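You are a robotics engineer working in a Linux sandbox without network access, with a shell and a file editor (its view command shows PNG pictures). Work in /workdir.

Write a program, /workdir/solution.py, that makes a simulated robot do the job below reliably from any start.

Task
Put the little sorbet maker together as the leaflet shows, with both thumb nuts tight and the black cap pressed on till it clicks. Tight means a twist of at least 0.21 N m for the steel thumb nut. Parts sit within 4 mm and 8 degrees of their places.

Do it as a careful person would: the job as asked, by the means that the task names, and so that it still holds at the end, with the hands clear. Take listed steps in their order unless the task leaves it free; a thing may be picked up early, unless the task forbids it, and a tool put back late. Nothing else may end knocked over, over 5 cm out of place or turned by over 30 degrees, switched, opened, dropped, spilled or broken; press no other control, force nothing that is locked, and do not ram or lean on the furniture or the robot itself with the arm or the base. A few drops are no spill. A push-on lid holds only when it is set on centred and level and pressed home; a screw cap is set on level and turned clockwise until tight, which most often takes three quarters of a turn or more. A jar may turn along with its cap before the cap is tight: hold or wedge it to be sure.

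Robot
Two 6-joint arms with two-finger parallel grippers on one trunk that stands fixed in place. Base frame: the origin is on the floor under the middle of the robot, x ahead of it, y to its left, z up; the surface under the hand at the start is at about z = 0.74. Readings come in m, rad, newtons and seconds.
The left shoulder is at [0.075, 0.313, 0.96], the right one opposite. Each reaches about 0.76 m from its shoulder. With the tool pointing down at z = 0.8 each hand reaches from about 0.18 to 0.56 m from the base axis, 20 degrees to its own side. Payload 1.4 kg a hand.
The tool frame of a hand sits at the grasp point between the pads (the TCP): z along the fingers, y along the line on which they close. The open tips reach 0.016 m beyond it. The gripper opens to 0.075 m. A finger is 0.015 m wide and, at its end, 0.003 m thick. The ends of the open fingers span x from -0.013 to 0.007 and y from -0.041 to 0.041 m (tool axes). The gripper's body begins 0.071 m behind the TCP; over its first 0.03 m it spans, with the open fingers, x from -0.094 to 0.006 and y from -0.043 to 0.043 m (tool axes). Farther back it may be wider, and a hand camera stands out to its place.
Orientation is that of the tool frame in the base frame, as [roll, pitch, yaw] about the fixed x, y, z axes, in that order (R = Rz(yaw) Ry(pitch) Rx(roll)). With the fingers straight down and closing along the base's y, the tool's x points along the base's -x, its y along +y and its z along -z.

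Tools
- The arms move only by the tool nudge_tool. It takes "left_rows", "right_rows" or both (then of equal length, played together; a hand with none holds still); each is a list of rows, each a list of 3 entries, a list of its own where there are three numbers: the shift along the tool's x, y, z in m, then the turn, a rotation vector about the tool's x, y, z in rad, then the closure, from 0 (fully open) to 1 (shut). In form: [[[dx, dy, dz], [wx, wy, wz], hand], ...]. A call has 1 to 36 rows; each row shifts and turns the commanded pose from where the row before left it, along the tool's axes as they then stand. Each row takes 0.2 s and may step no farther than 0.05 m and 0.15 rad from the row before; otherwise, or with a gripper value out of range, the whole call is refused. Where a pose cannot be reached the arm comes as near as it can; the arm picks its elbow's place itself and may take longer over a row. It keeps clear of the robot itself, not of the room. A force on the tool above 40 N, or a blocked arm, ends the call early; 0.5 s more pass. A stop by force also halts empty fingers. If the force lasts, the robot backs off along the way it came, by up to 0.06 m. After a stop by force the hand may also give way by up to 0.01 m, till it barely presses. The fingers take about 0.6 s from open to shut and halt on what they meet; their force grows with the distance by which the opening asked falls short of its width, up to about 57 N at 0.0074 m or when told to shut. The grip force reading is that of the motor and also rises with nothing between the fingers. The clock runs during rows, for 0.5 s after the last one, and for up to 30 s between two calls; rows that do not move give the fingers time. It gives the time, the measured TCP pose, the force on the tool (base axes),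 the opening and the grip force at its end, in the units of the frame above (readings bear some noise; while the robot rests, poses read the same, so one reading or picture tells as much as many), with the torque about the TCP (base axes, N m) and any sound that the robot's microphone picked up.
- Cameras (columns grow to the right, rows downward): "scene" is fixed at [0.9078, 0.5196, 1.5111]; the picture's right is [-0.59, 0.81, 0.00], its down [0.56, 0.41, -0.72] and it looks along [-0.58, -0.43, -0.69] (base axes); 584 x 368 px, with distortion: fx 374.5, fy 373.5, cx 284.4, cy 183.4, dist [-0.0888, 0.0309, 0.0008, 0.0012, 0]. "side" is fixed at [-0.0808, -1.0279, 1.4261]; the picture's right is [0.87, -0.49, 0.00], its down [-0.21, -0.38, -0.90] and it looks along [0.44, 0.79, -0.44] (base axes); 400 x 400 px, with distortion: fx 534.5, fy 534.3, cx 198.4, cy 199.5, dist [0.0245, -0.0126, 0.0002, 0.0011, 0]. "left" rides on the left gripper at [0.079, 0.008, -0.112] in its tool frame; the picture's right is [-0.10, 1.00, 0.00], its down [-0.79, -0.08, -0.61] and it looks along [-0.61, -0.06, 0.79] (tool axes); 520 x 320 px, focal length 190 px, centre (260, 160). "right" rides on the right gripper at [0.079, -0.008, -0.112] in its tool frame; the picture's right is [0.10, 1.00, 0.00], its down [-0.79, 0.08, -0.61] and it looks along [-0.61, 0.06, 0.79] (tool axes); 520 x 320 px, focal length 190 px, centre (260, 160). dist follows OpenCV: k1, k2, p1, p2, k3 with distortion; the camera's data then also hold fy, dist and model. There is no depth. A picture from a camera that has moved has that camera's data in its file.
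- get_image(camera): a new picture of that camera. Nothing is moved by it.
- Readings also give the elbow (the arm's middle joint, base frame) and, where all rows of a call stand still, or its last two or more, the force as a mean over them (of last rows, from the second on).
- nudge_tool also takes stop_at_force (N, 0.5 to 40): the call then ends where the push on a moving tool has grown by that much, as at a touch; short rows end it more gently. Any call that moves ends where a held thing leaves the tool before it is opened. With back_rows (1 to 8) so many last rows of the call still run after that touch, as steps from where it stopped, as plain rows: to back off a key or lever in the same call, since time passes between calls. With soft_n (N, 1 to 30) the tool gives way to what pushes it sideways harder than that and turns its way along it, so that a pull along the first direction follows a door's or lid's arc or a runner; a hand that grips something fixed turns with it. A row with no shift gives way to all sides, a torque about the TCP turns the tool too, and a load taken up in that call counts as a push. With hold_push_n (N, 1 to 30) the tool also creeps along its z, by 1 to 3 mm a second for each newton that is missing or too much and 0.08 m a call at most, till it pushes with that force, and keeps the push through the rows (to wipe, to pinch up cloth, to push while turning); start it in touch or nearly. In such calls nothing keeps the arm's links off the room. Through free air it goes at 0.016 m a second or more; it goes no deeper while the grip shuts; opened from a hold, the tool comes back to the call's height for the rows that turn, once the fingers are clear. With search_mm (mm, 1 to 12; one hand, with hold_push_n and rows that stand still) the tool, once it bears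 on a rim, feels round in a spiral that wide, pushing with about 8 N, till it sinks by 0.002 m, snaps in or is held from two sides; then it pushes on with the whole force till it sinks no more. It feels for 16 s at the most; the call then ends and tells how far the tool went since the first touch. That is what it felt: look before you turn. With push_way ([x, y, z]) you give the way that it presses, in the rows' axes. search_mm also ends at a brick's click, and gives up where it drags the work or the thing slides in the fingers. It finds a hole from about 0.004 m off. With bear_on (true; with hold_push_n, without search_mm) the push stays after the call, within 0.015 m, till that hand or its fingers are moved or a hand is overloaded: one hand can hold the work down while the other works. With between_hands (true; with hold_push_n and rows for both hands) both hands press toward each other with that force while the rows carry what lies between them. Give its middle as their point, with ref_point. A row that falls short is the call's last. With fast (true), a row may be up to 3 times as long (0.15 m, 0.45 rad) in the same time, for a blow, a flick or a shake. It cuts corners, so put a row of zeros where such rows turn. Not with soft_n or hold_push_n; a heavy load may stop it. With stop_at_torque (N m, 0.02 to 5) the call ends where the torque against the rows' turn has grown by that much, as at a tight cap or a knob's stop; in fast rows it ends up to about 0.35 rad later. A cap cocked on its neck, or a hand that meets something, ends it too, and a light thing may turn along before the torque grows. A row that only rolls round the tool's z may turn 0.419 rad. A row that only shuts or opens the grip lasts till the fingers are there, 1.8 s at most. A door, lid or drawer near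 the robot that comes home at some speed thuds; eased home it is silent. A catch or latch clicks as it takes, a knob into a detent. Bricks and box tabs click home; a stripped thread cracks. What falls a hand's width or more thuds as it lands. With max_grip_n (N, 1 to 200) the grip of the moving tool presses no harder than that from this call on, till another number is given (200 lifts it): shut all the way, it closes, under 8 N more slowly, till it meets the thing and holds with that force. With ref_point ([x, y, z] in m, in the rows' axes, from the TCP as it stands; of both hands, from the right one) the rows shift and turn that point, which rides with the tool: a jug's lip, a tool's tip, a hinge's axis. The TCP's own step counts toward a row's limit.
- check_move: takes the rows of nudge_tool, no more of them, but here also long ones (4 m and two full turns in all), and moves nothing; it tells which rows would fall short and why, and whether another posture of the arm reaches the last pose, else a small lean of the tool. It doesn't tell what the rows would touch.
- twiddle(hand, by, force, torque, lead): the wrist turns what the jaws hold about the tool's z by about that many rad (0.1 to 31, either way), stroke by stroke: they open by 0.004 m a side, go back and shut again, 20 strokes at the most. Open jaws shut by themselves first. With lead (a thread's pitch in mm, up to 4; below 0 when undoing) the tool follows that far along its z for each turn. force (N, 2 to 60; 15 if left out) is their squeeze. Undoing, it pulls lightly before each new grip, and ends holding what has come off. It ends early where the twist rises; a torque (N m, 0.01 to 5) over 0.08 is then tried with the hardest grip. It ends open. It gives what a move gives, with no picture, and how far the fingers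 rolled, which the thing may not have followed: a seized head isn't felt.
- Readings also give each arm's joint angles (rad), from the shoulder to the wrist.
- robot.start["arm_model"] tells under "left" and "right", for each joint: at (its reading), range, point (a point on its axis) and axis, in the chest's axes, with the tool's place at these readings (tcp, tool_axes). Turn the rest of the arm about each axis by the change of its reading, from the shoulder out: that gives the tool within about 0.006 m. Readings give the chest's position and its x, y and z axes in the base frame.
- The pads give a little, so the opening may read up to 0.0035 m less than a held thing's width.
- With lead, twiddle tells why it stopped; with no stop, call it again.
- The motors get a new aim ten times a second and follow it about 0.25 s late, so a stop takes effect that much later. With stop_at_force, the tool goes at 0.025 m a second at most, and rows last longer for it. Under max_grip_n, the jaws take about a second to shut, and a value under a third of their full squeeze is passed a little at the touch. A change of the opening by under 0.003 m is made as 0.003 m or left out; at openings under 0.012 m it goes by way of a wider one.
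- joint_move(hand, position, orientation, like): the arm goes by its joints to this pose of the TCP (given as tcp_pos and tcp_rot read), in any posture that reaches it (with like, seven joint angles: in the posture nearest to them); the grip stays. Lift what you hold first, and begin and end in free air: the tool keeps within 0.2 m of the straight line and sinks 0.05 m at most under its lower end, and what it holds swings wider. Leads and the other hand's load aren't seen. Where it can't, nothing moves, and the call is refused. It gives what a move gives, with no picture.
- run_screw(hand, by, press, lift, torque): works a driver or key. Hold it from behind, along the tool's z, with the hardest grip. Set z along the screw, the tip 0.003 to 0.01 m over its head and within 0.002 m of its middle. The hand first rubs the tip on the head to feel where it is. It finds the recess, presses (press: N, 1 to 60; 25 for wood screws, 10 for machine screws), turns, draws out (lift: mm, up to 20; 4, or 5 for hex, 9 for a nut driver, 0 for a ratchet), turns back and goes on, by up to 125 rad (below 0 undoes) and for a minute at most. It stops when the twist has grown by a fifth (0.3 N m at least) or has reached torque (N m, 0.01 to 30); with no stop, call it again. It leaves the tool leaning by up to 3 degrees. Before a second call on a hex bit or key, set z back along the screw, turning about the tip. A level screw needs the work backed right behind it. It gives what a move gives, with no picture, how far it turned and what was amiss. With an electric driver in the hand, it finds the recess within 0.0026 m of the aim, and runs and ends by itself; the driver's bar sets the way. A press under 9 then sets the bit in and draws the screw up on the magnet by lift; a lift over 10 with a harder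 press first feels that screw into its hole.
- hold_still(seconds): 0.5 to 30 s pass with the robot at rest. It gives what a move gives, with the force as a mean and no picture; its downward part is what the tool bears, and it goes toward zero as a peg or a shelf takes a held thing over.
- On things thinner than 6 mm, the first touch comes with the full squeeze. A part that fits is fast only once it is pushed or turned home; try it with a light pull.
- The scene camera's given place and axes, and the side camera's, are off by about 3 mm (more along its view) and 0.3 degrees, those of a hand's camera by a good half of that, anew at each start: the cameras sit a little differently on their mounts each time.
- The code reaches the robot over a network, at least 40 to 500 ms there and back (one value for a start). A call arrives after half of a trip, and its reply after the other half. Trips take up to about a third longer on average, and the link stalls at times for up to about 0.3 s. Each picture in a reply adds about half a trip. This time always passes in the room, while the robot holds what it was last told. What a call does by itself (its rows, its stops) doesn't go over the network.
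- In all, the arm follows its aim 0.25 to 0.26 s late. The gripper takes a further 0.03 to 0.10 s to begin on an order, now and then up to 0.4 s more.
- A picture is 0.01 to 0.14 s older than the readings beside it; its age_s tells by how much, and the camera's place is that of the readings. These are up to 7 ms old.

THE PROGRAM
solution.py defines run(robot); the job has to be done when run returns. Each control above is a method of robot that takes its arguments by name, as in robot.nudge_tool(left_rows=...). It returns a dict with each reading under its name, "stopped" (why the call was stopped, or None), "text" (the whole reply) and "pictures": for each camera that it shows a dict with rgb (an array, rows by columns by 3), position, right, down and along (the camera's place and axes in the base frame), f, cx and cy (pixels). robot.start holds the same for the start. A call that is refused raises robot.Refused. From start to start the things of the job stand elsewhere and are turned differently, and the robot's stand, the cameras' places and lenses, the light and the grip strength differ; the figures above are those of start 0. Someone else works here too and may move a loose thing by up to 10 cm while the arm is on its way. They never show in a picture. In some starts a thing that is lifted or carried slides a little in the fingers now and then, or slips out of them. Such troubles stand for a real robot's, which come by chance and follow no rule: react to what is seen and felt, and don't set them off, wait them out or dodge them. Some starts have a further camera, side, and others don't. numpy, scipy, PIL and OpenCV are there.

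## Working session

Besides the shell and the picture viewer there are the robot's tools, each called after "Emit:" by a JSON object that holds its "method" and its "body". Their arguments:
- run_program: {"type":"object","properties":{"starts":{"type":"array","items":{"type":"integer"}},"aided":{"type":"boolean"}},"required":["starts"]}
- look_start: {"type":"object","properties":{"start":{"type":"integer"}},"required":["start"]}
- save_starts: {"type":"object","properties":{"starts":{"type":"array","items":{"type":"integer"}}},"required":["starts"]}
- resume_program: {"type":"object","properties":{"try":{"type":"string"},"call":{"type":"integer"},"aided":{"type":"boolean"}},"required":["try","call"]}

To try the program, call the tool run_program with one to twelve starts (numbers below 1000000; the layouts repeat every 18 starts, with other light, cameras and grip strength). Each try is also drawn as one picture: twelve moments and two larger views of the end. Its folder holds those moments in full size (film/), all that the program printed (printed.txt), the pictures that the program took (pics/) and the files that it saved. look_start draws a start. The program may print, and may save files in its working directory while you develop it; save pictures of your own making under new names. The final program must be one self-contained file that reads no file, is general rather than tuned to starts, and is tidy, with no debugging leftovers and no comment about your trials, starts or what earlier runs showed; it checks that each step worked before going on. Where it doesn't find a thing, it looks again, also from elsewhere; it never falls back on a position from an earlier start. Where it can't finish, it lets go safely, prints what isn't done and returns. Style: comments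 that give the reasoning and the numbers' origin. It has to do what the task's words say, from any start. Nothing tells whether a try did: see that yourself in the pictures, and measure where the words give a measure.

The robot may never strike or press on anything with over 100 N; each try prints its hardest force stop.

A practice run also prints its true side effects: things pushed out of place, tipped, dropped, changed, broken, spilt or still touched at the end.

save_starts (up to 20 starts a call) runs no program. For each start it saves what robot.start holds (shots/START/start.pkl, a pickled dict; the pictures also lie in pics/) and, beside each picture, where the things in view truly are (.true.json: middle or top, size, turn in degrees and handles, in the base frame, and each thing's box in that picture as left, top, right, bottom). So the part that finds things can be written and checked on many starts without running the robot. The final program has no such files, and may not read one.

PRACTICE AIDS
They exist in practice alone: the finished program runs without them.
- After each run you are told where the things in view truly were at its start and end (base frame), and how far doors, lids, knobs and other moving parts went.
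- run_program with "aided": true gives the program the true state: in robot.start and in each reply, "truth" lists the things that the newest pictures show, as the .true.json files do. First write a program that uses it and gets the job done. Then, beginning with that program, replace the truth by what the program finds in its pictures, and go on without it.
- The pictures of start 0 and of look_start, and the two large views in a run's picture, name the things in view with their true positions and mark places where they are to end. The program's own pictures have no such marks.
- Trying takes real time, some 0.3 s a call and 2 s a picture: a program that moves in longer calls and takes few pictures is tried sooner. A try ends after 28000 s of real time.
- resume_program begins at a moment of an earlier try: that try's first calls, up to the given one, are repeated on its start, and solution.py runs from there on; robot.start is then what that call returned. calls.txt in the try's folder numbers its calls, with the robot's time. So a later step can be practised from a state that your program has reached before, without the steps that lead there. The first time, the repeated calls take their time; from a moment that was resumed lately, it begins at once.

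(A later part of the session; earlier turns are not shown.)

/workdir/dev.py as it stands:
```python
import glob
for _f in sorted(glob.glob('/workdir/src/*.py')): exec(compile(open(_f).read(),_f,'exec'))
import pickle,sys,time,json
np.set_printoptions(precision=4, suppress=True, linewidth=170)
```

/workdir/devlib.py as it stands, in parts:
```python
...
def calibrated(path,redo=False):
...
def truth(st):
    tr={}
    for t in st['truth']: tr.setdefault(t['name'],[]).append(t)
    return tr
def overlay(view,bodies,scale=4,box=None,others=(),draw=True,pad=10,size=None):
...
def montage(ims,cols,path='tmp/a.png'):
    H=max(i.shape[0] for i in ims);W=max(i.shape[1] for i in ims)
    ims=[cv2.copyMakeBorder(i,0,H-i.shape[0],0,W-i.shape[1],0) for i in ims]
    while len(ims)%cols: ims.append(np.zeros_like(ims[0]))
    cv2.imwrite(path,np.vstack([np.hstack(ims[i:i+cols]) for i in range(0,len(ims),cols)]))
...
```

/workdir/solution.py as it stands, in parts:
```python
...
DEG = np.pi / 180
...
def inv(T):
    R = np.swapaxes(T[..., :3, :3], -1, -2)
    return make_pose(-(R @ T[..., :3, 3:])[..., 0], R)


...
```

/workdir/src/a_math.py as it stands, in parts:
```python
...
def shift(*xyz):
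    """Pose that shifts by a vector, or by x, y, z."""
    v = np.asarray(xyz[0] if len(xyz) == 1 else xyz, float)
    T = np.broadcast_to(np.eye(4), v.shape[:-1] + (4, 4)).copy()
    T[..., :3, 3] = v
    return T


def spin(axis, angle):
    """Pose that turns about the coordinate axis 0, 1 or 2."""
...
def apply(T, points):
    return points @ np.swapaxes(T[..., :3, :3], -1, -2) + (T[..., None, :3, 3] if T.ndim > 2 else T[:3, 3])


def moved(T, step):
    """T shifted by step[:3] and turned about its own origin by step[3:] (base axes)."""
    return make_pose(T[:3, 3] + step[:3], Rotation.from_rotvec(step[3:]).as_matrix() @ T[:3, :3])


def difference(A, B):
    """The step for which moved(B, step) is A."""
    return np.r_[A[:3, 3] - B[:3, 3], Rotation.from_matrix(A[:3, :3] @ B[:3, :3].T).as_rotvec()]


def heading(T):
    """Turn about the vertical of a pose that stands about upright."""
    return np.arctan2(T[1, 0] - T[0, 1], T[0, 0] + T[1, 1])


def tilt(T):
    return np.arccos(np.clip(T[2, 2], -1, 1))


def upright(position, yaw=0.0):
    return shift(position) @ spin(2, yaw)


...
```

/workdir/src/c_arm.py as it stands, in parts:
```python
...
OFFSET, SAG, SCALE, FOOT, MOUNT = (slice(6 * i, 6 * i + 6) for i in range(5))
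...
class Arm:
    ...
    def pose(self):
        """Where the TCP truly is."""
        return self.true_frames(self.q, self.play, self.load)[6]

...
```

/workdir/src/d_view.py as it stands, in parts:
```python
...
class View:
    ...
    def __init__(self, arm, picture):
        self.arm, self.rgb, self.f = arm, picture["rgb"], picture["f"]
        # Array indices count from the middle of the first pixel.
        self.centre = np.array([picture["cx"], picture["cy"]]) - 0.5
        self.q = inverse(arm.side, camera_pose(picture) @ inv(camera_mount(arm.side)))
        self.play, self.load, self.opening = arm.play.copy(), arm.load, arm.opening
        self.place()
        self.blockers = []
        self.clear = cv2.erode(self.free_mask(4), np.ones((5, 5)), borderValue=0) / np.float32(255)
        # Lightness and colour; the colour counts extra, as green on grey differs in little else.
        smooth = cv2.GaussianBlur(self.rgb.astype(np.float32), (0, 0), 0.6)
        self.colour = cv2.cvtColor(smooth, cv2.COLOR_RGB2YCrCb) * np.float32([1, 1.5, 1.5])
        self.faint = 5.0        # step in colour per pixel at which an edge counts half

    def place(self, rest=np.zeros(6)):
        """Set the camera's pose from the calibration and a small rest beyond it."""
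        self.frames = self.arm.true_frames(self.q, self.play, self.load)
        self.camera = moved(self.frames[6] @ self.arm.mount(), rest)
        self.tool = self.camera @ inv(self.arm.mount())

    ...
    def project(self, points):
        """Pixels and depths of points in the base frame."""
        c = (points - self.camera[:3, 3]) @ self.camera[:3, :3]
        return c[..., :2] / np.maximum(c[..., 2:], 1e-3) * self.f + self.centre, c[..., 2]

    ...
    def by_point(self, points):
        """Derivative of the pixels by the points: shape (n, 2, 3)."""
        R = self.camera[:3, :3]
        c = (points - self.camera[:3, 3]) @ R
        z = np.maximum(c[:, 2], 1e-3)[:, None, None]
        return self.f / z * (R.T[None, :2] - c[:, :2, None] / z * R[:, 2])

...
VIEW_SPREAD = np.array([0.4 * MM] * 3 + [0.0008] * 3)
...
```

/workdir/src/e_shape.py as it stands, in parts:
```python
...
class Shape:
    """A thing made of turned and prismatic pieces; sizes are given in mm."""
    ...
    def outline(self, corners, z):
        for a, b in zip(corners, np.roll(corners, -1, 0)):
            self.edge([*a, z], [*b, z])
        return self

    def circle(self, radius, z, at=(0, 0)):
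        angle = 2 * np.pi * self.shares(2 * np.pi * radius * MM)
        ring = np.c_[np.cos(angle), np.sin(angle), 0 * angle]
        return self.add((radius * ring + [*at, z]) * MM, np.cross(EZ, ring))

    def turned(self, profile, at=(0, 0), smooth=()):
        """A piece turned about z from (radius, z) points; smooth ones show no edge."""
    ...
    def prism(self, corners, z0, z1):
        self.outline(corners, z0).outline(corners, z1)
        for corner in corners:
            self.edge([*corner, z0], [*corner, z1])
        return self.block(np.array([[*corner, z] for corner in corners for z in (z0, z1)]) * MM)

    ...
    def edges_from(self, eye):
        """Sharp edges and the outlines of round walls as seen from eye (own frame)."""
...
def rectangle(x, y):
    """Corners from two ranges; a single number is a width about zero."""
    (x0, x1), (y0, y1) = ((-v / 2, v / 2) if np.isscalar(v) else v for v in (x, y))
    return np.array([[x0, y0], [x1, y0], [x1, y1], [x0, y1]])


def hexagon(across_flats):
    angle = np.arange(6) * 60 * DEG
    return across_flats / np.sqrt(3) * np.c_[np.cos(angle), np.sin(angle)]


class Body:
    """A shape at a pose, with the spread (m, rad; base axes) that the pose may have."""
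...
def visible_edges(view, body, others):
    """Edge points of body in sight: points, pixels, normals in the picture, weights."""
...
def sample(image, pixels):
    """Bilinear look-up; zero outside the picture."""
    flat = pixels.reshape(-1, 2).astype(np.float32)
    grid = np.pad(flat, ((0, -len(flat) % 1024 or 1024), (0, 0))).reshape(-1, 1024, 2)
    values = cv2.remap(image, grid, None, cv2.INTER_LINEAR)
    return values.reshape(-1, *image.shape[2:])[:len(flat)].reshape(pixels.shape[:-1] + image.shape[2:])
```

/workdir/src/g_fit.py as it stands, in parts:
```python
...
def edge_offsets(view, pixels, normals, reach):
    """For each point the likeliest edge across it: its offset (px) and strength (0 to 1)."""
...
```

View /workdir/tmp/a.png

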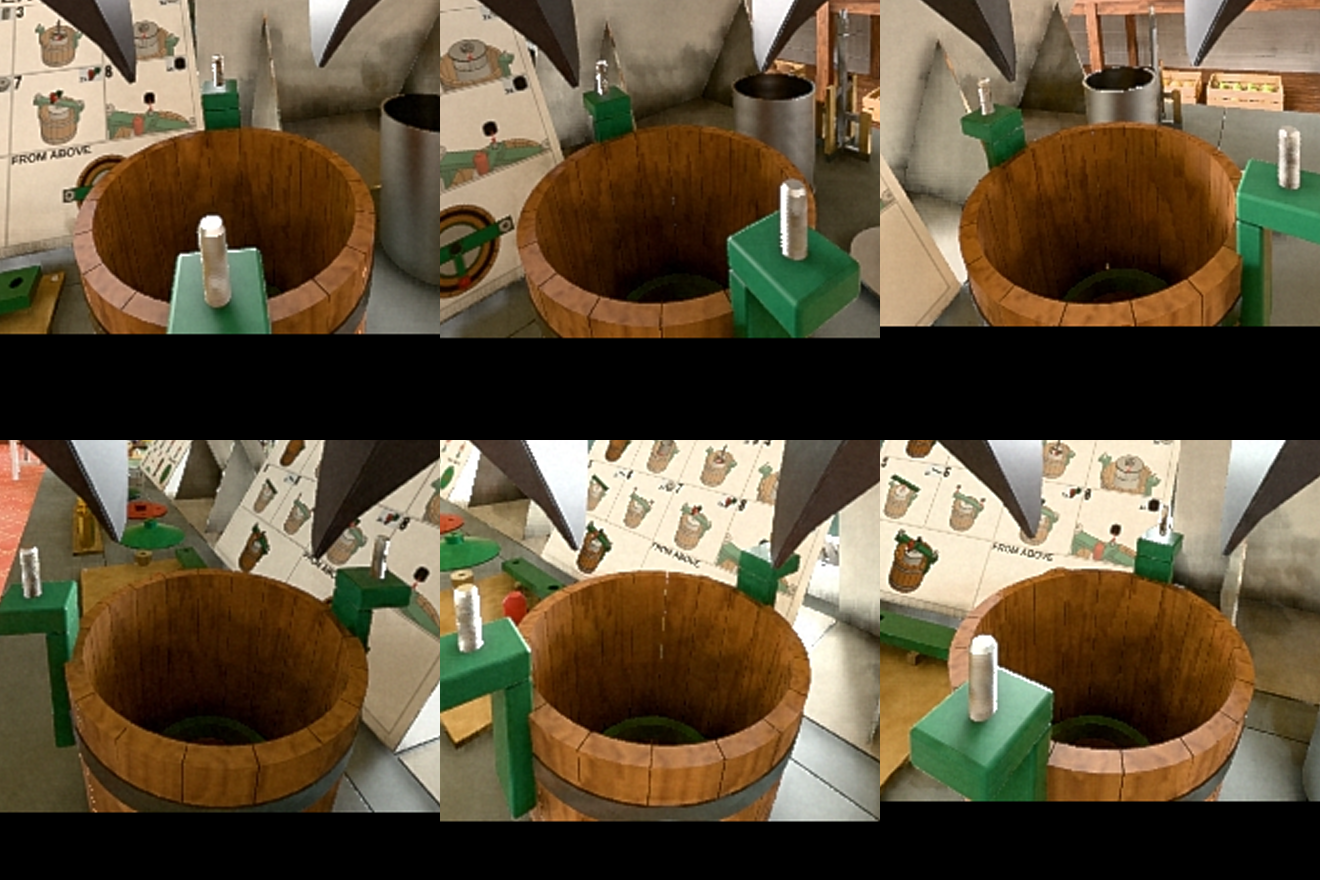

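View /workdir/tmp/b.png

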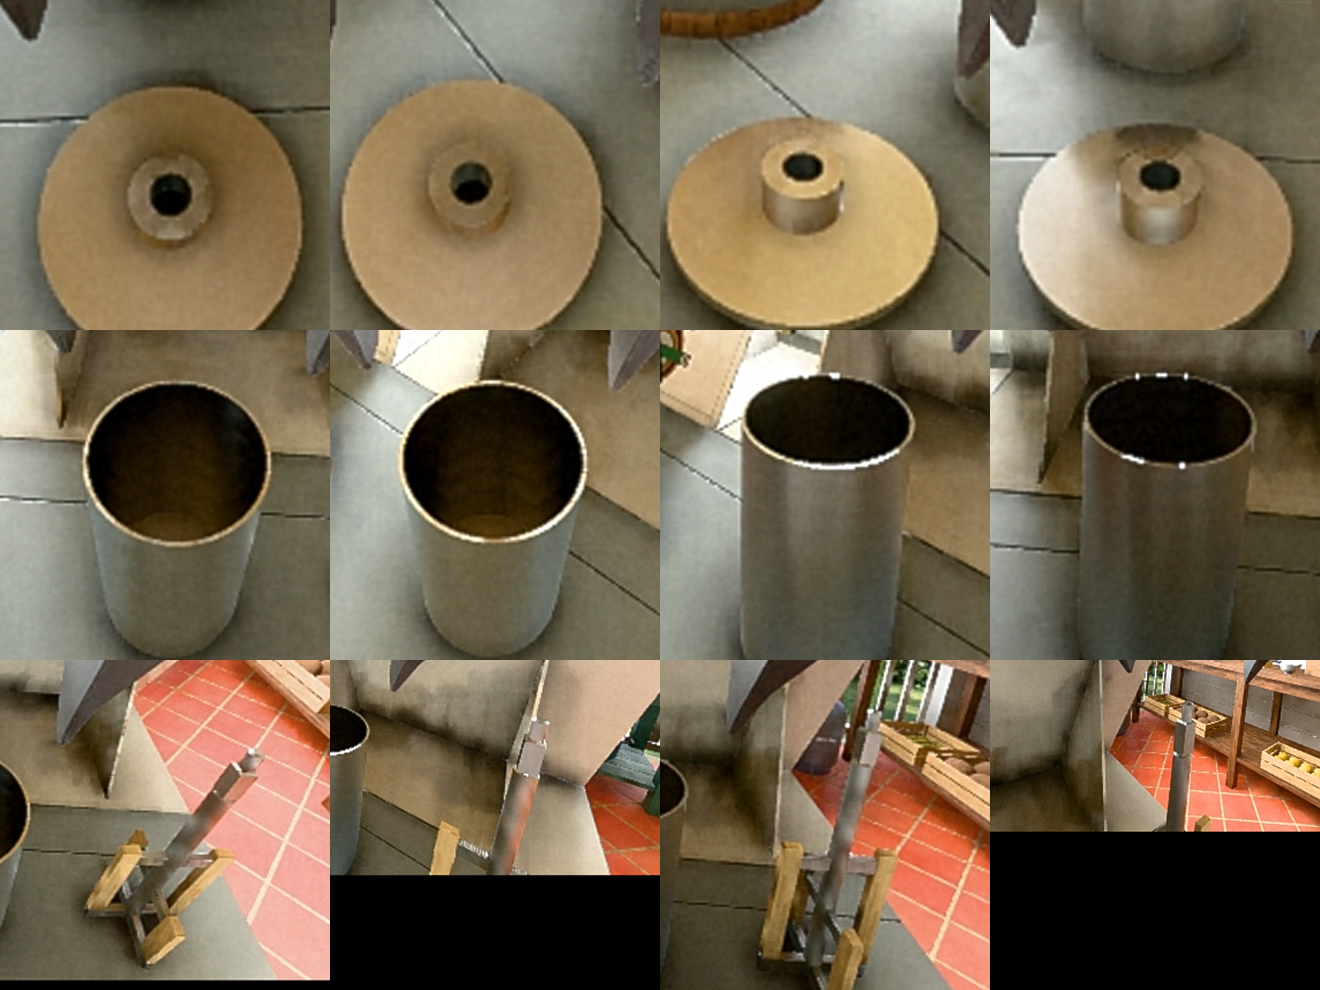

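```bash
cd /workdir; cat >> devlib.py <<'E'
def dimfit(views,maker,params,pose,free=None,reaches=(4,3,2,2,1.5,1.5,1,1,0.8,0.8,0.8),spread=None,others=(),sig=3.0,verbose=True):
    """fit pose + dimensions; maker(**params)->Shape"""
    params=dict(params); free=list(params) if free is None else free; p0=dict(params); n=len(free)
    spread=np.r_[[0.01]*3,[0.01,0.01,0.1]] if spread is None else np.array(spread)
    stiff=np.r_[spread,[sig]*n,np.tile(VIEW_SPREAD,len(views))]**-2.0
    rests=np.zeros((len(views),6)); pose0=pose
    for reach in reaches:
        S=maker(**params); H=np.diag(stiff); g=stiff*np.r_[difference(pose,pose0),[params[k]-p0[k] for k in free],rests.ravel()]
        Sd=[]
        for k in free:
            for d in (1e-3,-1e-3):
                s=maker(**{**params,k:params[k]+d})
                if len(s.points)==len(S.points): break
            Sd.append((s,d))
        fo=to=0
        for k,v in enumerate(views):
            v.place(v.rest+rests[k]); b=Body(S,pose)
            pts,px,nr,w=visible_edges(v,b,others)
            if len(pts)==0: continue
            eye=apply(inv(pose),v.camera[:3,3]); allp=S.edges_from(eye)[0]
            from scipy.spatial import cKDTree
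            idx=cKDTree(apply(pose,allp)).query(pts)[1]
            off,s=edge_offsets(v,px,nr,reach); fo+=w@(s*np.exp(-.5*(off/.7)**2)); to+=w.sum()
            w=w*s/(1+(off/reach)**2)**2/(0.5*reach)**2
            bp=(nr[:,None]@v.by_point(pts))[:,0]
            J=np.zeros((len(pts),len(stiff))); J[:,:3]=bp; J[:,3:6]=np.cross(pts-pose[:3,3],bp)
            for j,(sd,d) in enumerate(Sd):
                q=sd.edges_from(eye)[0]
                if len(q)==len(allp): J[:,6+j]=(((q-allp)[idx]/d@pose[:3,:3].T)*bp).sum(1)
            J[:,6+n+6*k:6+n+6*k+6]=np.c_[-bp,-np.cross(pts-v.camera[:3,3],bp)]
            H+=J.T*w@J; g-=J.T@(w*off)
        C=np.linalg.inv(H); st=-C@g; pose=moved(pose,st[:6])
        for j,k in enumerate(free): params[k]+=st[6+j]
        rests+=st[6+n:].reshape(-1,6)
    for k,v in enumerate(views): v.place(v.rest+rests[k])
    sd=np.sqrt(np.diag(C))
    if verbose: print('pos',pose[:3,3],'yaw %.1f tilt %.1f score %.2f'%(heading(pose)/DEG,tilt(pose)/DEG,fo/to),' '.join('%s=%.2f(%.2f)'%(k,params[k],sd[6+j]) for j,k in enumerate(free)))
    return Body(maker(**params),pose),params
E
cat > tmp/m2.py <<'E'
import sys; sys.path.insert(0,'/workdir')
from devlib import *
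def nut(af=25,rc=8,hc=6,top=18,rh=4):
    return Shape('nut',1).prism(hexagon(af),hc,top).turned([(rc,0),(rc,hc)]).circle(rh,top)
def cap(r=11,h=17,top=20):
    return Shape('cap',1).turned([(0,0),(r,0),(r,h),(0,top)])
def crank(hw=24,hh=20,hole=10.5,aw=14,a0=12,a1=20,end=72,kx=66,r0=6,z1=34,r1=11,z2=58,r2=5.5,z3=66):
    s=Shape('crank',1).box(hw,hw,(0,hh)).outline(rectangle(hole,hole),hh).box((hw/2,end),aw,(a0,a1))
    return s.turned([(r0,a1),(r1,z1),(r1,z2),(r2,z3),(0,z3)],at=(kx,0),smooth=[1])
def bridge(L=224,w=30,h=12,sx=98,rs=4.5,rc=6.5):
    s=Shape('bridge',2).box(L,w,(0,h)).circle(rc,h)
    return s.circle(rs,h,(sx,0)).circle(rs,h,(-sx,0))
if __name__=='__main__':
  for run in (12,17):
    st,A,V=calibrated(f'runs/009_start{run}/log.pkl'); tr=truth(st); T=lambda t:[v for v in V if v.tag==t]
    off=np.array([0.001,-0.007,0]) if run==12 else np.zeros(3); ims=[]
    def P(name,dx=0,i=0):
        t=tr[name][i]; return upright(np.r_[t['centre'][:2],t['foot_top_z'][0]]+off,t['yaw']*DEG)@shift(dx,0,0)
    import inspect
    D=lambda f:{k:float(p.default) for k,p in inspect.signature(f).parameters.items()}
    print(run,[ (t['name'],t['centre'],t['yaw'],t['tilt']) for t in st['truth'] if t['name'] in('steel thumb nut','shaft cap','little crank','iron bridge')])
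    b,p=dimfit(T('nut'),nut,D(nut),P('steel thumb nut'),['af','rc','hc','rh']); ims+=[overlay(v,[b],size=320) for v in T('nut')[3::3]]
    b,p=dimfit(T('cap'),cap,D(cap),P('shaft cap'),['r','h']); ims+=[overlay(v,[b],size=320) for v in T('cap')[1::2]]
    b,p=dimfit(T('crank'),crank,D(crank),P('little crank',-0.0325)); ims+=[overlay(v,[b],size=320) for v in T('crank')[1::4]]
    b,p=dimfit(T('bridge')+T('crank'),bridge,D(bridge),P('iron bridge')); ims+=[overlay(v,[b],size=320) for v in T('bridge')[1:2]]
    montage(ims,4,f'tmp/a{run}.png')
E
python3 tmp/m2.py
```

```text
12 [('iron bridge', [0.565, 0.277, 0.766], -90.0, 0), ('little crank', [0.505, 0.251, 0.781], -118.0, 0), ('steel thumb nut', [0.5, 0.395, 0.757], -15.0, 0), ('steel thumb nut', [0.432, 0.241, 0.757], 55.0, 0), ('shaft cap', [0.354, 0.288, 0.75], 70.0, 0)]
pos [0.5025 0.3861 0.7468] yaw -24.6 tilt 0.2 score 0.33 af=24.72(0.12) rc=4.87(0.21) hc=9.91(0.13) rh=4.41(0.09)
pos [0.3531 0.2814 0.7343] yaw 70.0 tilt 0.7 score 0.62 r=10.35(0.06) h=20.66(0.35)
pos [0.5188 0.2706 0.7471] yaw -118.0 tilt 1.4 score 0.41 hw=22.71(0.07) hh=19.54(0.25) hole=9.50(0.13) aw=14.90(0.10) a0=10.10(0.27) a1=19.06(0.26) end=71.27(0.17) kx=66.11(0.12) r0=9.16(0.07) z1=29.65(0.83) r1=10.57(0.04) z2=57.13(0.31) r2=5.92(0.05) z3=61.63(0.29)
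pos [0.5646 0.2696 0.7625] yaw -91.4 tilt 0.5 score 0.36 L=225.43(0.30) w=30.44(0.08) h=10.99(0.06) sx=97.04(0.15) rs=4.73(0.07) rc=6.73(0.07)
17 [('iron bridge', [0.445, 0.29, 0.76], -124.0, 27), ('little crank', [0.306, -0.03, 0.769], -73.0, 9), ('steel thumb nut', [0.294, 0.316, 0.749], -6.0, 0), ('steel thumb nut', [0.287, 0.255, 0.749], -169.0, 0), ('shaft cap', [0.302, 0.121, 0.75], -174.0, 0)]
pos [0.2936 0.3152 0.737 ] yaw -15.4 tilt 0.2 score 0.26 af=21.54(0.14) rc=1.94(0.80) hc=7.03(0.28) rh=4.60(0.10)
pos [0.297  0.1222 0.7423] yaw -174.0 tilt 0.3 score 0.20 r=11.08(0.12) h=19.29(0.94)
pos [0.2947 0.0009 0.7297] yaw -75.0 tilt 2.8 score 0.29 hw=24.33(0.08) hh=18.90(0.13) hole=10.09(0.13) aw=15.77(0.11) a0=15.54(0.24) a1=24.06(0.21) end=67.63(0.29) kx=63.31(0.16) r0=7.87(0.15) z1=37.18(0.89) r1=10.57(0.06) z2=60.12(0.27) r2=4.50(0.12) z3=66.16(0.25)
pos [0.4445 0.2905 0.744 ] yaw -123.8 tilt 0.8 score 0.28 L=228.59(0.43) w=27.31(0.11) h=14.05(0.10) sx=102.12(0.25) rs=6.77(0.08) rc=3.78(0.17)
```

View /workdir/tmp/a12.png

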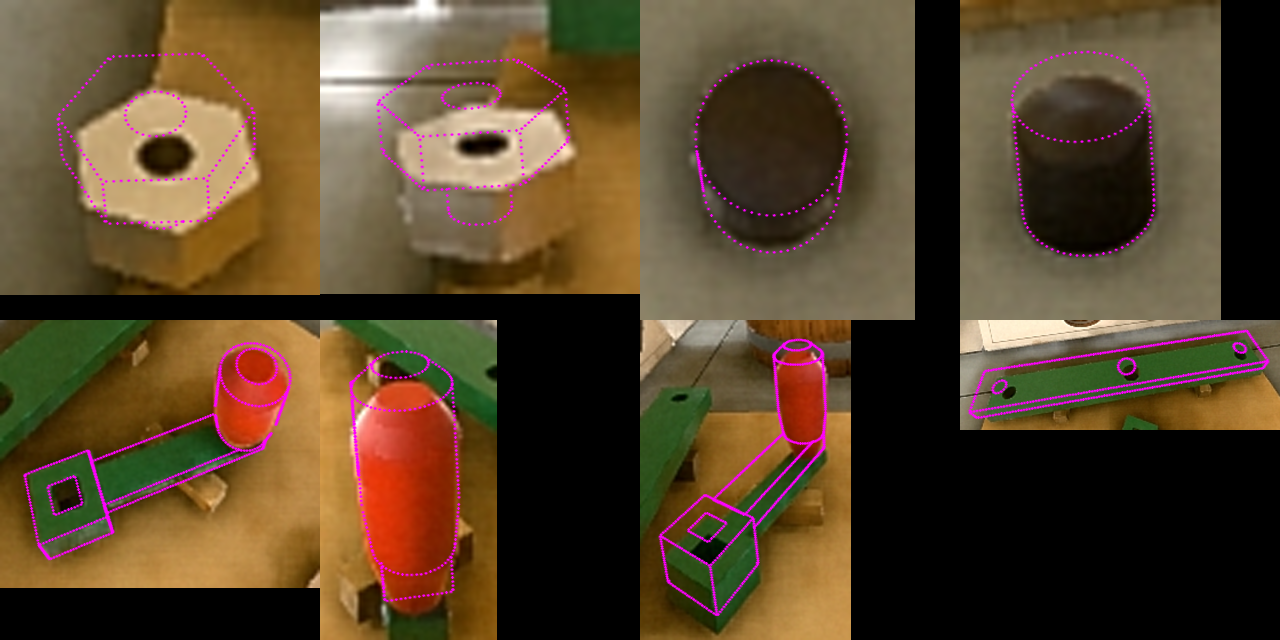

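```bash
cd /workdir; cat >> src/g_fit.py <<'E'


def edge_field(view, blur):
    """Edge strength times (cos, sin) of twice the edge normal's angle; clutter averages out in it."""
    if blur not in view.fields:
        gx, gy = (cv2.Sobel(view.colour, cv2.CV_32F, *order, scale=1 / 8) for order in ((1, 0), (0, 1)))
        energy = (gx * gx + gy * gy).sum(2)
        field = np.dstack([(gx * gx - gy * gy).sum(2), 2 * (gx * gy).sum(2)])
        near = cv2.dilate(energy, np.ones((3, 3)))
        field *= (view.clear / (near + view.faint ** 2))[..., None]
        view.fields[blur] = cv2.GaussianBlur(field, (0, 0), blur)
    return view.fields[blur]


def doubled(normals):
    return np.c_[normals[:, 0] ** 2 - normals[:, 1] ** 2, 2 * normals[:, 0] * normals[:, 1]]


def search(views, shape, poses, shifts, others=(), blur=0.8):
    """Try each pose with each shift (base axes); returns the best pose and its score."""
    scores = np.zeros((len(poses), len(shifts)))
    for score, pose in zip(scores, poses):
        total = 3.0
        for view in views:
            points, pixels, normals, weights = visible_edges(view, Body(shape, pose), others)
            if len(points) < 5:
                continue
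            # Over a small range the outline only moves in the picture, so one map serves all shifts.
            middle = points.mean(0)
            moves = view.project(middle + shifts)[0] - view.project(middle)[0]
            margin = min(int(np.abs(moves).max()) + 2, 60)
            low = np.floor(pixels.min(0)).astype(int)
            template = np.zeros((*(pixels.max(0) - low + 2).astype(int)[::-1], 2), np.float32)
            np.add.at(template, tuple(np.round(pixels - low).astype(int).T[::-1]), weights[:, None] * doubled(normals))
            size = np.array(template.shape[1::-1]) + 2 * margin
            window = cv2.warpAffine(edge_field(view, blur), np.c_[np.eye(2), margin - low], size, flags=cv2.INTER_NEAREST)
            score += sample(cv2.matchTemplate(window, template, cv2.TM_CCORR), moves + margin)
            total += weights.sum()
        score /= total
    i, k = np.unravel_index(scores.argmax(), scores.shape)
    return shift(shifts[k]) @ poses[i], scores[i, k]


def grid(reach, step):
    """Points round zero, as far as reach (one number for each axis) and step apart."""
    axes = [np.arange(-(r // step), r // step + 1) * step for r in np.asarray(reach) + 1e-9]
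    return np.stack(np.meshgrid(*axes), -1).reshape(-1, len(axes))
E
sed -i 's/        self.blockers = \[\]/        self.blockers, self.fields = [], {}/' src/d_view.py
cat > tmp/m2.py <<'E'
import sys; sys.path.insert(0,'/workdir')
from devlib import *
import inspect
D=lambda f:{k:float(p.default) for k,p in inspect.signature(f).parameters.items()}
def nut(af=25,rc=8,hc=6,top=18,rh=4):
    return Shape('nut',1).prism(hexagon(af),hc,top).turned([(rc,0),(rc,hc)]).circle(rh,top)
def cap(r=11,h=17,top=20):
    return Shape('cap',1).turned([(0,0),(r,0),(r,h),(0,top)])
def crank(hw=24,hh=20,hole=10.5,aw=14,a0=12,a1=20,end=72,kx=66,r0=6,z1=34,r1=11,z2=58,r2=5.5,z3=66):
    s=Shape('crank',1).box(hw,hw,(0,hh)).outline(rectangle(hole,hole),hh).box((hw/2,end),aw,(a0,a1))
    return s.turned([(r0,a1),(r1,z1),(r1,z2),(r2,z3),(0,z3)],at=(kx,0),smooth=[1])
def bridge(L=224,w=30,h=12,sx=98,rs=4.5,rc=6.5):
    s=Shape('bridge',2).box(L,w,(0,h)).circle(rc,h)
    return s.circle(rs,h,(sx,0)).circle(rs,h,(-sx,0))
def lid(r=46,h=5,rh=13,z1=12,top=27,ri=6.5):
    return Shape('lid',1.5).turned([(0,0),(r,0),(r,h),(rh,z1),(rh,top),(ri,top)])
def can(r=42,h=135,ri=40):
    return Shape('can',2).turned([(0,0),(r,0),(r,h),(ri,h),(ri,2)])
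def pail(r0=68,r1=81,h=150,ri=71,sx=98,top=197,bz=172,b0=160,bw=30,x0=80,x1=113,x2=88,bl=100,rs=4):
    s=Shape('pail',2).turned([(0,0),(r0,0),(r1,h),(ri,h),(ri-r1+r0,10)])
    for k in(1,-1):
        s.box(sorted((k*x0,k*x1)),bw,(b0,bz)).box(sorted((k*x0,k*x2)),bw,(bl,b0)).turned([(rs,bz),(rs,top),(0,top)],at=(k*sx,0))
    return s
def dasher(r=6,z1=163,sq=9.5,z2=185,rt=3.5,top=196):
    return Shape('dasher',1).turned([(r,100),(r,z1),(0,z1)]).box(sq,sq,(z1,z2)).turned([(rt,z2),(rt,top),(0,top)])
if __name__=='__main__':
    run=12
    st,A,V=calibrated(f'runs/009_start{run}/log.pkl'); tr=truth(st); T=lambda *t:[v for v in V if v.tag in t]
    ims=[]
    for name,f,tags,dx,free in (('steel thumb nut',nut,['nut'],0,['af','rc','hc','rh']),('shaft cap',cap,['cap'],0,['r','h']),('little crank',crank,['crank'],-0.0325,None),('iron bridge',bridge,['bridge','crank'],0,None),('can lid',lid,['lid'],0,None),('little cream can',can,['can','lid'],0,None),('little sorbet pail',pail,['pail','stud'],0,None),('little dasher',dasher,['shaft','can'],0,['r','z1','sq','z2','rt'])):
        t=tr[name][0]; P=upright(np.r_[t['centre'][:2],t['foot_top_z'][0]],t['yaw']*DEG)@shift(dx,0,0); vs=T(*tags)
        t0=time.time(); P1,s=search(vs,f(),[P@spin(2,a*DEG) for a in(-4,-2,0,2,4)],grid([.015]*3,.001)); 
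        b,p=dimfit(vs,f,D(f),P1,free); print(name,'search %.2f'%s,(P1-P)[:3,3]*1e3,'fit',difference(b.pose,P)*1e3,'%.1fs'%(time.time()-t0)); ims+=[overlay(v,[b],size=320) for v in (vs[1],vs[-2])]
    montage(ims,4,f'tmp/a{run}.png')
E
python3 tmp/m2.py
```

```text
pos [0.5029 0.3852 0.7385] yaw 13.1 tilt 0.7 score 0.80 af=25.22(0.07) rc=8.97(0.11) hc=6.91(0.09) rh=3.97(0.06)
steel thumb nut search 0.19 [  3. -10. -10.] fit [  2.9205  -9.8061  -9.4751  -0.596   12.3656 490.6761] 0.5s
pos [0.3538 0.2816 0.734 ] yaw 66.0 tilt 0.8 score 0.80 r=10.69(0.05) h=15.61(0.19)
shaft cap search 0.34 [ 0. -6. -7.] fit [ -0.1565  -6.4167  -6.0418  -2.0079  14.3433 -70.0302] 0.2s
pos [0.5201 0.2698 0.7384] yaw -119.5 tilt 1.3 score 0.73 hw=23.77(0.06) hh=17.60(0.10) hole=10.10(0.08) aw=13.51(0.06) a0=10.66(0.13) a1=16.82(0.11) end=73.54(0.12) kx=66.03(0.11) r0=5.51(0.08) z1=34.62(0.33) r1=11.14(0.03) z2=57.24(0.18) r2=5.97(0.04) z3=66.00(0.17)
little crank search 0.26 [  0.  -9. -11.] fit [ -0.1975  -9.8524  -9.6048   1.7186  23.1405 -25.5092] 1.3s
pos [0.5653 0.2657 0.7492] yaw -91.5 tilt 1.7 score 0.82 L=223.68(0.27) w=29.84(0.05) h=11.63(0.04) sx=98.09(0.12) rs=4.84(0.03) rc=7.00(0.04)
iron bridge search 0.31 [  1. -11. -12.] fit [  0.2582 -11.3138 -10.8427   0.0476  29.0965 -25.892 ] 1.0s
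pos [ 0.3928 -0.1801  0.7325] yaw -104.0 tilt 1.0 score 0.81 r=45.99(0.11) h=11.45(0.16) rh=13.83(0.05) z1=11.09(0.22) top=27.55(0.19) ri=6.67(0.06)
can lid search 0.29 [-14.  -8.  -4.] fit [-12.175   -7.0775  -7.5291   3.3012  17.5722  69.8172] 0.4s
pos [ 0.5294 -0.1888  0.7333] yaw -105.0 tilt 1.4 score 0.74 r=42.03(0.08) h=131.10(0.28) ri=39.93(0.08)
little cream can search 0.30 [-11. -11.  -9.] fit [-12.6444 -10.8379  -6.7156   1.8988  24.1627  34.4024] 0.6s
pos [0.4708 0.0085 0.7274] yaw -9.5 tilt 1.1 score 0.53 r0=69.97(0.11) r1=81.63(0.08) h=145.81(0.24) ri=72.61(0.07) sx=98.74(0.10) top=195.48(0.28) bz=173.29(0.26) b0=162.42(0.26) bw=31.21(0.08) x0=78.52(0.08) x1=115.32(0.13) x2=88.10(0.09) bl=90.56(0.33) rs=3.91(0.03)
little sorbet pail search 0.14 [ -6.  -6. -14.] fit [ -8.1697  -6.5173 -12.5997   0.6268  19.156    9.0813] 2.3s
pos [ 0.5226 -0.3323  0.7283] yaw 89.5 tilt 1.2 score 0.73 r=5.86(0.02) z1=164.50(0.09) sq=9.00(0.04) z2=184.61(0.07) rt=3.35(0.03)
little dasher search 0.20 [-12. -11. -11.] fit [-15.358  -11.2878 -11.7425  -2.0103  20.085  -26.1128] 0.7s
```

View /workdir/tmp/a12.png

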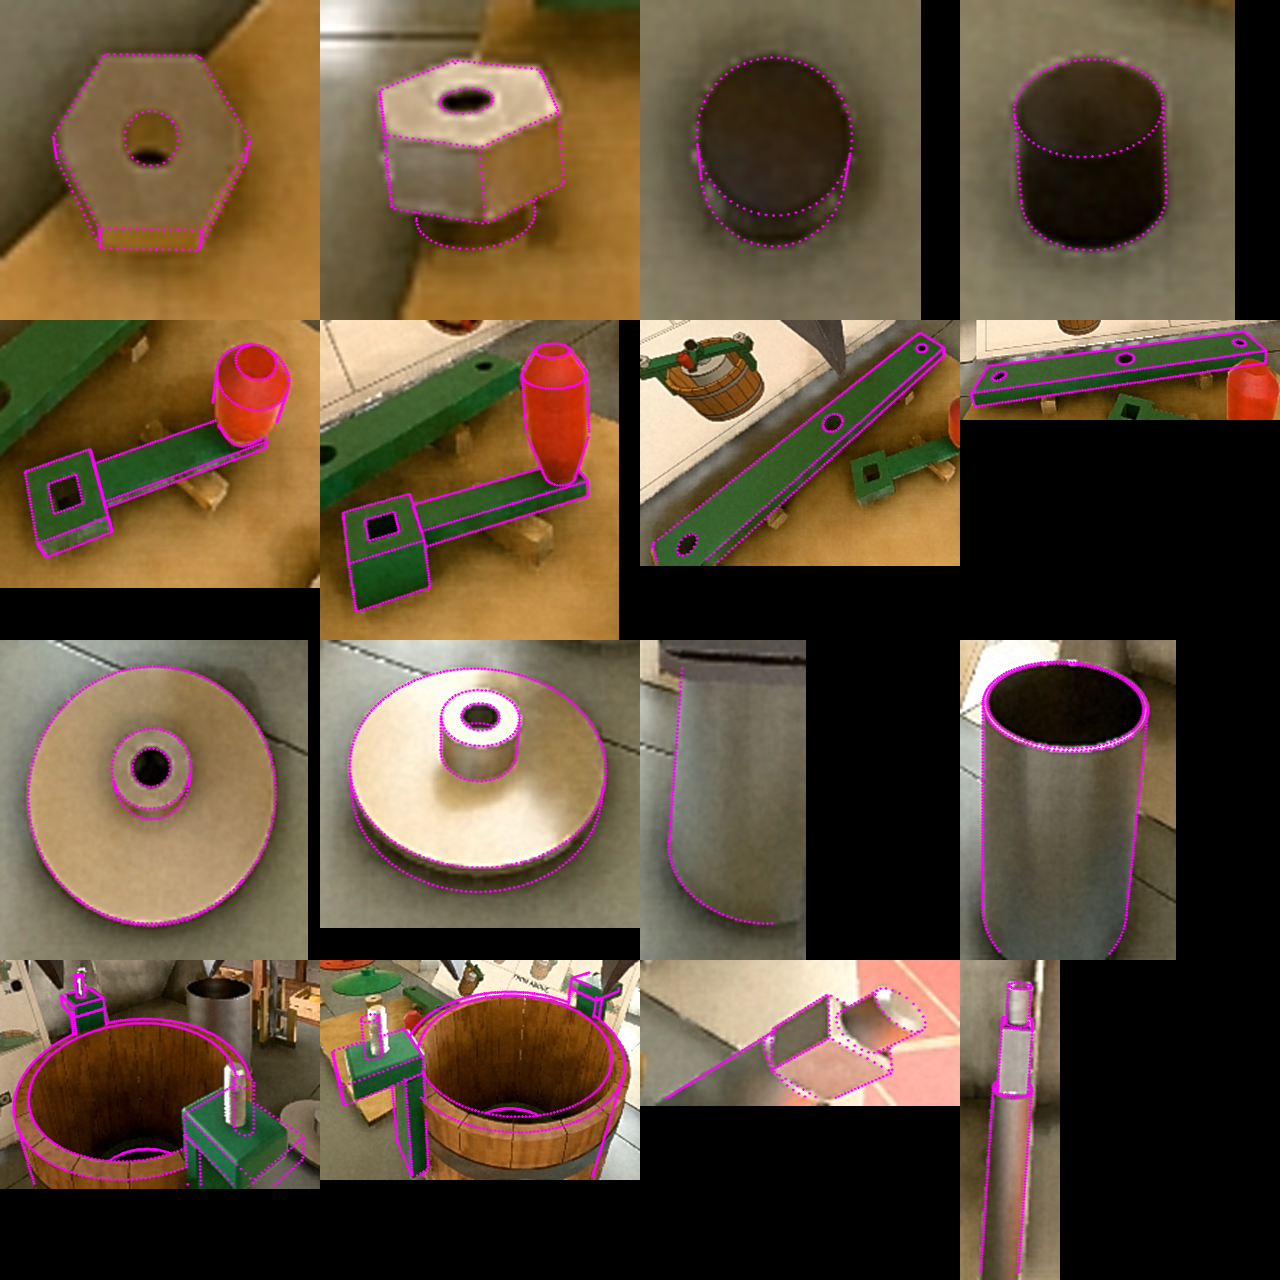

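```bash
cd /workdir; cat > tmp/m3.py <<'E'
import sys; sys.path.insert(0,'/workdir'); sys.path.insert(0,'/workdir/tmp')
from devlib import *
from m2 import *
sh={'iron bridge':bridge(rs=4.8,rc=7),'can lid':lid(h=11,rh=14,z1=11.1,ri=6.7),'little cream can':can(),'little crank':crank(hh=18,hole=10,a0=11,a1=17,end=73.5),'shaft cap':cap(h=16)}
for path in ['009_start12','009_start17','005_start0','005_start1','005_start9','005_start16']:
    st,A,V=calibrated(f'runs/{path}/log.pkl'); tr=truth(st); print(path)
    for a in A.values(): print('  off',a.errors[OFFSET]*1e3,'foot',a.errors[FOOT]*1e3,'mount',a.errors[MOUNT]*1e3)
    X=[];Y=[]
    for name,S in sh.items():
        t=tr[name][0]
        if t['tilt']>0: continue
        P=upright(np.r_[t['centre'][:2],t['foot_top_z'][0]],t['yaw']*DEG)@shift(-0.0325*(name=='little crank'),0,0)
        vs=sorted(V,key=lambda v:-visible_edges(v,Body(S,P),[])[3].sum())[:10]
        P1,s=search(vs,S,[P@spin(2,a*DEG) for a in(-2,0,2)],grid([.022]*3,.0015))
        b=Body(S,P1,[.01]*3+[.05,.05,.1]); fit(vs,[b])
        print('  ',name,'%.2f %.2f'%(s,b.score),P[:3,3],difference(b.pose,P)*1e3)
        if b.score>0.5: X.append(P[:3,3]);Y.append(b.position)
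E
python3 tmp/m3.py
```

```text
009_start12
  off [-26.8008  10.0733   4.243  -24.4421   7.1193   6.951 ] foot [-0.1063  0.3067  0.819   0.5308  0.0545 -0.067 ] mount [ 2.6985  1.3975 -1.8739  0.9386 -2.1847 -0.1922]
  off [-25.2722  13.2142  -1.4866  40.4855   8.6503   2.8238] foot [ 0.1063 -0.3069 -0.819  -1.5336 -0.0545 -0.0632] mount [-0.1497  1.1408  2.0995  2.6777  2.6118 -0.1752]
   iron bridge 0.32 0.80 [0.565 0.277 0.76 ] [  0.7706 -11.2543 -11.4702  -0.2165  30.462  -26.2254]
   can lid 0.25 0.72 [ 0.405 -0.173  0.74 ] [-12.1952  -6.9817  -7.1669   1.3854  20.7351  -0.0147]
   little cream can 0.28 0.72 [ 0.542 -0.178  0.74 ] [-11.3198 -10.6401 -10.8444   2.8944  19.5874  -0.011 ]
   little crank 0.27 0.68 [0.5203 0.2797 0.748 ] [ -0.1903 -10.0503 -10.0769  -5.949   20.9384 -23.3024]
   shaft cap 0.33 0.72 [0.354 0.288 0.74 ] [ 0.0765 -6.5587 -6.7532  0.0291 18.4159 34.7434]
009_start17
  off [ -6.3684   1.193   17.3841  -5.6784  15.5251 -13.1728] foot [-0.0332  2.0947  0.0111 -0.9632  3.8238 -0.0159] mount [-1.4461  0.1714  1.5235  5.4938  1.0827 -0.0392]
  off [-10.0047  10.6746   9.9409   3.515   36.2419  25.7547] foot [ 0.0332 -2.0949 -0.0111  0.9496 -3.8238 -0.0249] mount [ 0.7044 -0.4258 -1.1837  1.5478  1.0564  0.081 ]
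   can lid 0.39 0.73 [ 0.346 -0.185  0.74 ] [-7.9946  2.6391 -5.8384  3.677  16.983  34.9159]
   little cream can 0.37 0.55 [ 0.498 -0.209  0.74 ] [ -7.0048   2.2184 -11.2505   1.6444  21.9407 -34.9341]
   shaft cap 0.28 0.57 [0.302 0.121 0.74 ] [-6.9151  1.411  -5.8794  6.3527 31.5164 34.8856]
runs/005_start0/log.pkl 15.549184799194336 [165 132 217 165 178 214 168 165 219 205 179 139 123 109 254 124 159 244 191 137 171 220 170 127 177 159 130 178 140 142  94 185  66 133 138 202 106  39 195 120  85 162
 186 159 192 162 158 117 113 186  80 247]
005_start0
  off [  4.6961  -8.2231 -17.2653  71.0471   4.1787 -63.1544] foot [ 0.014   2.2158 -0.3164 -0.7879  1.2516  0.0117] mount [ 2.81    0.3072 -3.9931  3.7007 -0.2109 -0.0726]
  off [ 2.2184 -4.4873 -3.4293 33.2076 33.2001  6.4367] foot [-0.0142 -2.2159  0.3164  1.1754 -1.2516  0.0055] mount [-1.0803 -1.5205  0.285  -0.4237 -0.7675  0.2464]
   iron bridge 0.39 0.76 [0.518 0.274 0.76 ] [-13.8817   3.5988   1.1606  -0.5489  21.4724   5.4189]
   can lid 0.30 0.64 [ 0.323 -0.235  0.74 ] [-9.561   2.7262  4.4863 -1.6053  9.2666 -0.0039]
   little cream can 0.40 0.74 [ 0.459 -0.221  0.74 ] [-8.0847  5.9086  1.5085  2.0512  2.7952 -0.0042]
   shaft cap 0.34 0.71 [0.309 0.197 0.74 ] [-13.8033   1.8187   5.0173 -44.1962 -12.7035  -0.2858]
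005_start1
  off [31.4194  4.6112 -7.6415 74.0328  9.2833 42.5783] foot [ 0.1131  1.3398 -0.7745 -0.3054  3.4051  0.0786] mount [-1.5331 -1.3651  0.4472  2.7377 -2.1879  0.2284]
  off [ 24.0187   8.1722 -11.5665   7.2467  17.0602  98.8743] foot [-0.1133 -1.34    0.7746  1.2538 -3.4052  0.06  ] mount [-0.6413 -2.0025 -0.0259 -1.0405  0.632   0.389 ]
   iron bridge 0.39 0.82 [0.565 0.277 0.76 ] [-18.9109  17.6872  -6.882   -1.0937  26.6972  27.3895]
   can lid 0.37 0.75 [ 0.436 -0.186  0.74 ] [-7.3538 14.2764 -2.3097 -0.2252 14.489  34.919 ]
   little cream can 0.25 0.64 [ 0.568 -0.229  0.74 ] [ -4.811   18.3948  -7.716    1.4092  22.3265 -34.8772]
   shaft cap 0.43 0.70 [0.476 0.205 0.748] [-17.2452  14.3121  -4.1488 -23.1567  -8.1903   0.0451]
runs/005_start9/log.pkl 34.12540411949158 [180 173 304 248 257 310 253 199 284 263 228 180 170 147 306 210 231 299 229 157 286 287 186 189 239 227 234 277 244 275 138 232 125 221 212 230 184 125 207 203 134 254
 283 238 179 202 245 225 176 280 153 256]
005_start9
  off [-7.6349  3.5622  3.0406 -3.2956  2.6664 -6.6027] foot [-0.0387  1.7987  0.5342 -0.1482 -0.3225 -0.0191] mount [-0.651  -0.1922 -2.6577 -0.5268 -0.1182  0.0314]
  off [-11.3095   9.7041  -4.3819  29.6159  19.2136  75.2636] foot [ 0.0385 -1.7989 -0.5342 -0.5059  0.3224 -0.0283] mount [-0.1455 -1.977  -1.7169  0.6887  0.905   0.3504]
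   iron bridge 0.49 0.79 [0.465 0.227 0.76 ] [-4.6823 -0.3455 -7.2222 -1.5631 14.6849 -7.7622]
   can lid 0.18 0.42 [ 0.308 -0.221  0.74 ] [-9.5242  0.9186 -1.4885 -1.3626 22.8127 34.9323]
   little cream can 0.40 0.62 [ 0.446 -0.223  0.74 ] [-7.4922  0.9566 -8.3722  0.7043 11.0747 34.911 ]
   shaft cap 0.36 0.60 [0.499 0.027 0.74 ] [-8.9866 -0.485  -6.1359 -7.3338 88.523  35.5158]
runs/005_start16/log.pkl 11.571923732757568 [ 69 115 195 184 138 204 189 115 222 138 145 107  97  74 220 159 157 215 132 114 194 151  99  98 128 136 118 174 126 139  61 171  75 126  97 155  92  39 141 124  84 184
 175 112 130 144 126 107  65 163  99 172]
005_start16
  off [ 4.4666  6.6153 -5.3938 17.285  -4.0959 45.8956] foot [-0.0021  1.4993 -0.445   2.3319 -2.463   0.0112] mount [ 0.8815 -0.6373  2.0593  0.2229 -0.3734  0.1507]
  off [-5.5201  0.1165 -2.332  -0.6628 34.5479 34.8872] foot [ 0.002  -1.4994  0.445  -1.7869  2.463  -0.0138] mount [-0.0586  1.1769 -0.9626  1.0557 -3.1635 -0.1579]
   iron bridge 0.45 0.83 [0.474 0.122 0.76 ] [-3.9615  4.5931 -6.0227  1.1382 27.0272  7.9767]
   can lid 0.39 0.74 [ 0.254 -0.159  0.74 ] [-4.5774  3.1878 -1.7481 -4.6512 19.9318 -0.028 ]
   little cream can 0.36 0.71 [ 0.407 -0.384  0.74 ] [ -3.9478   4.0112  -4.6711   3.2941  14.2961 -34.8881]
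```

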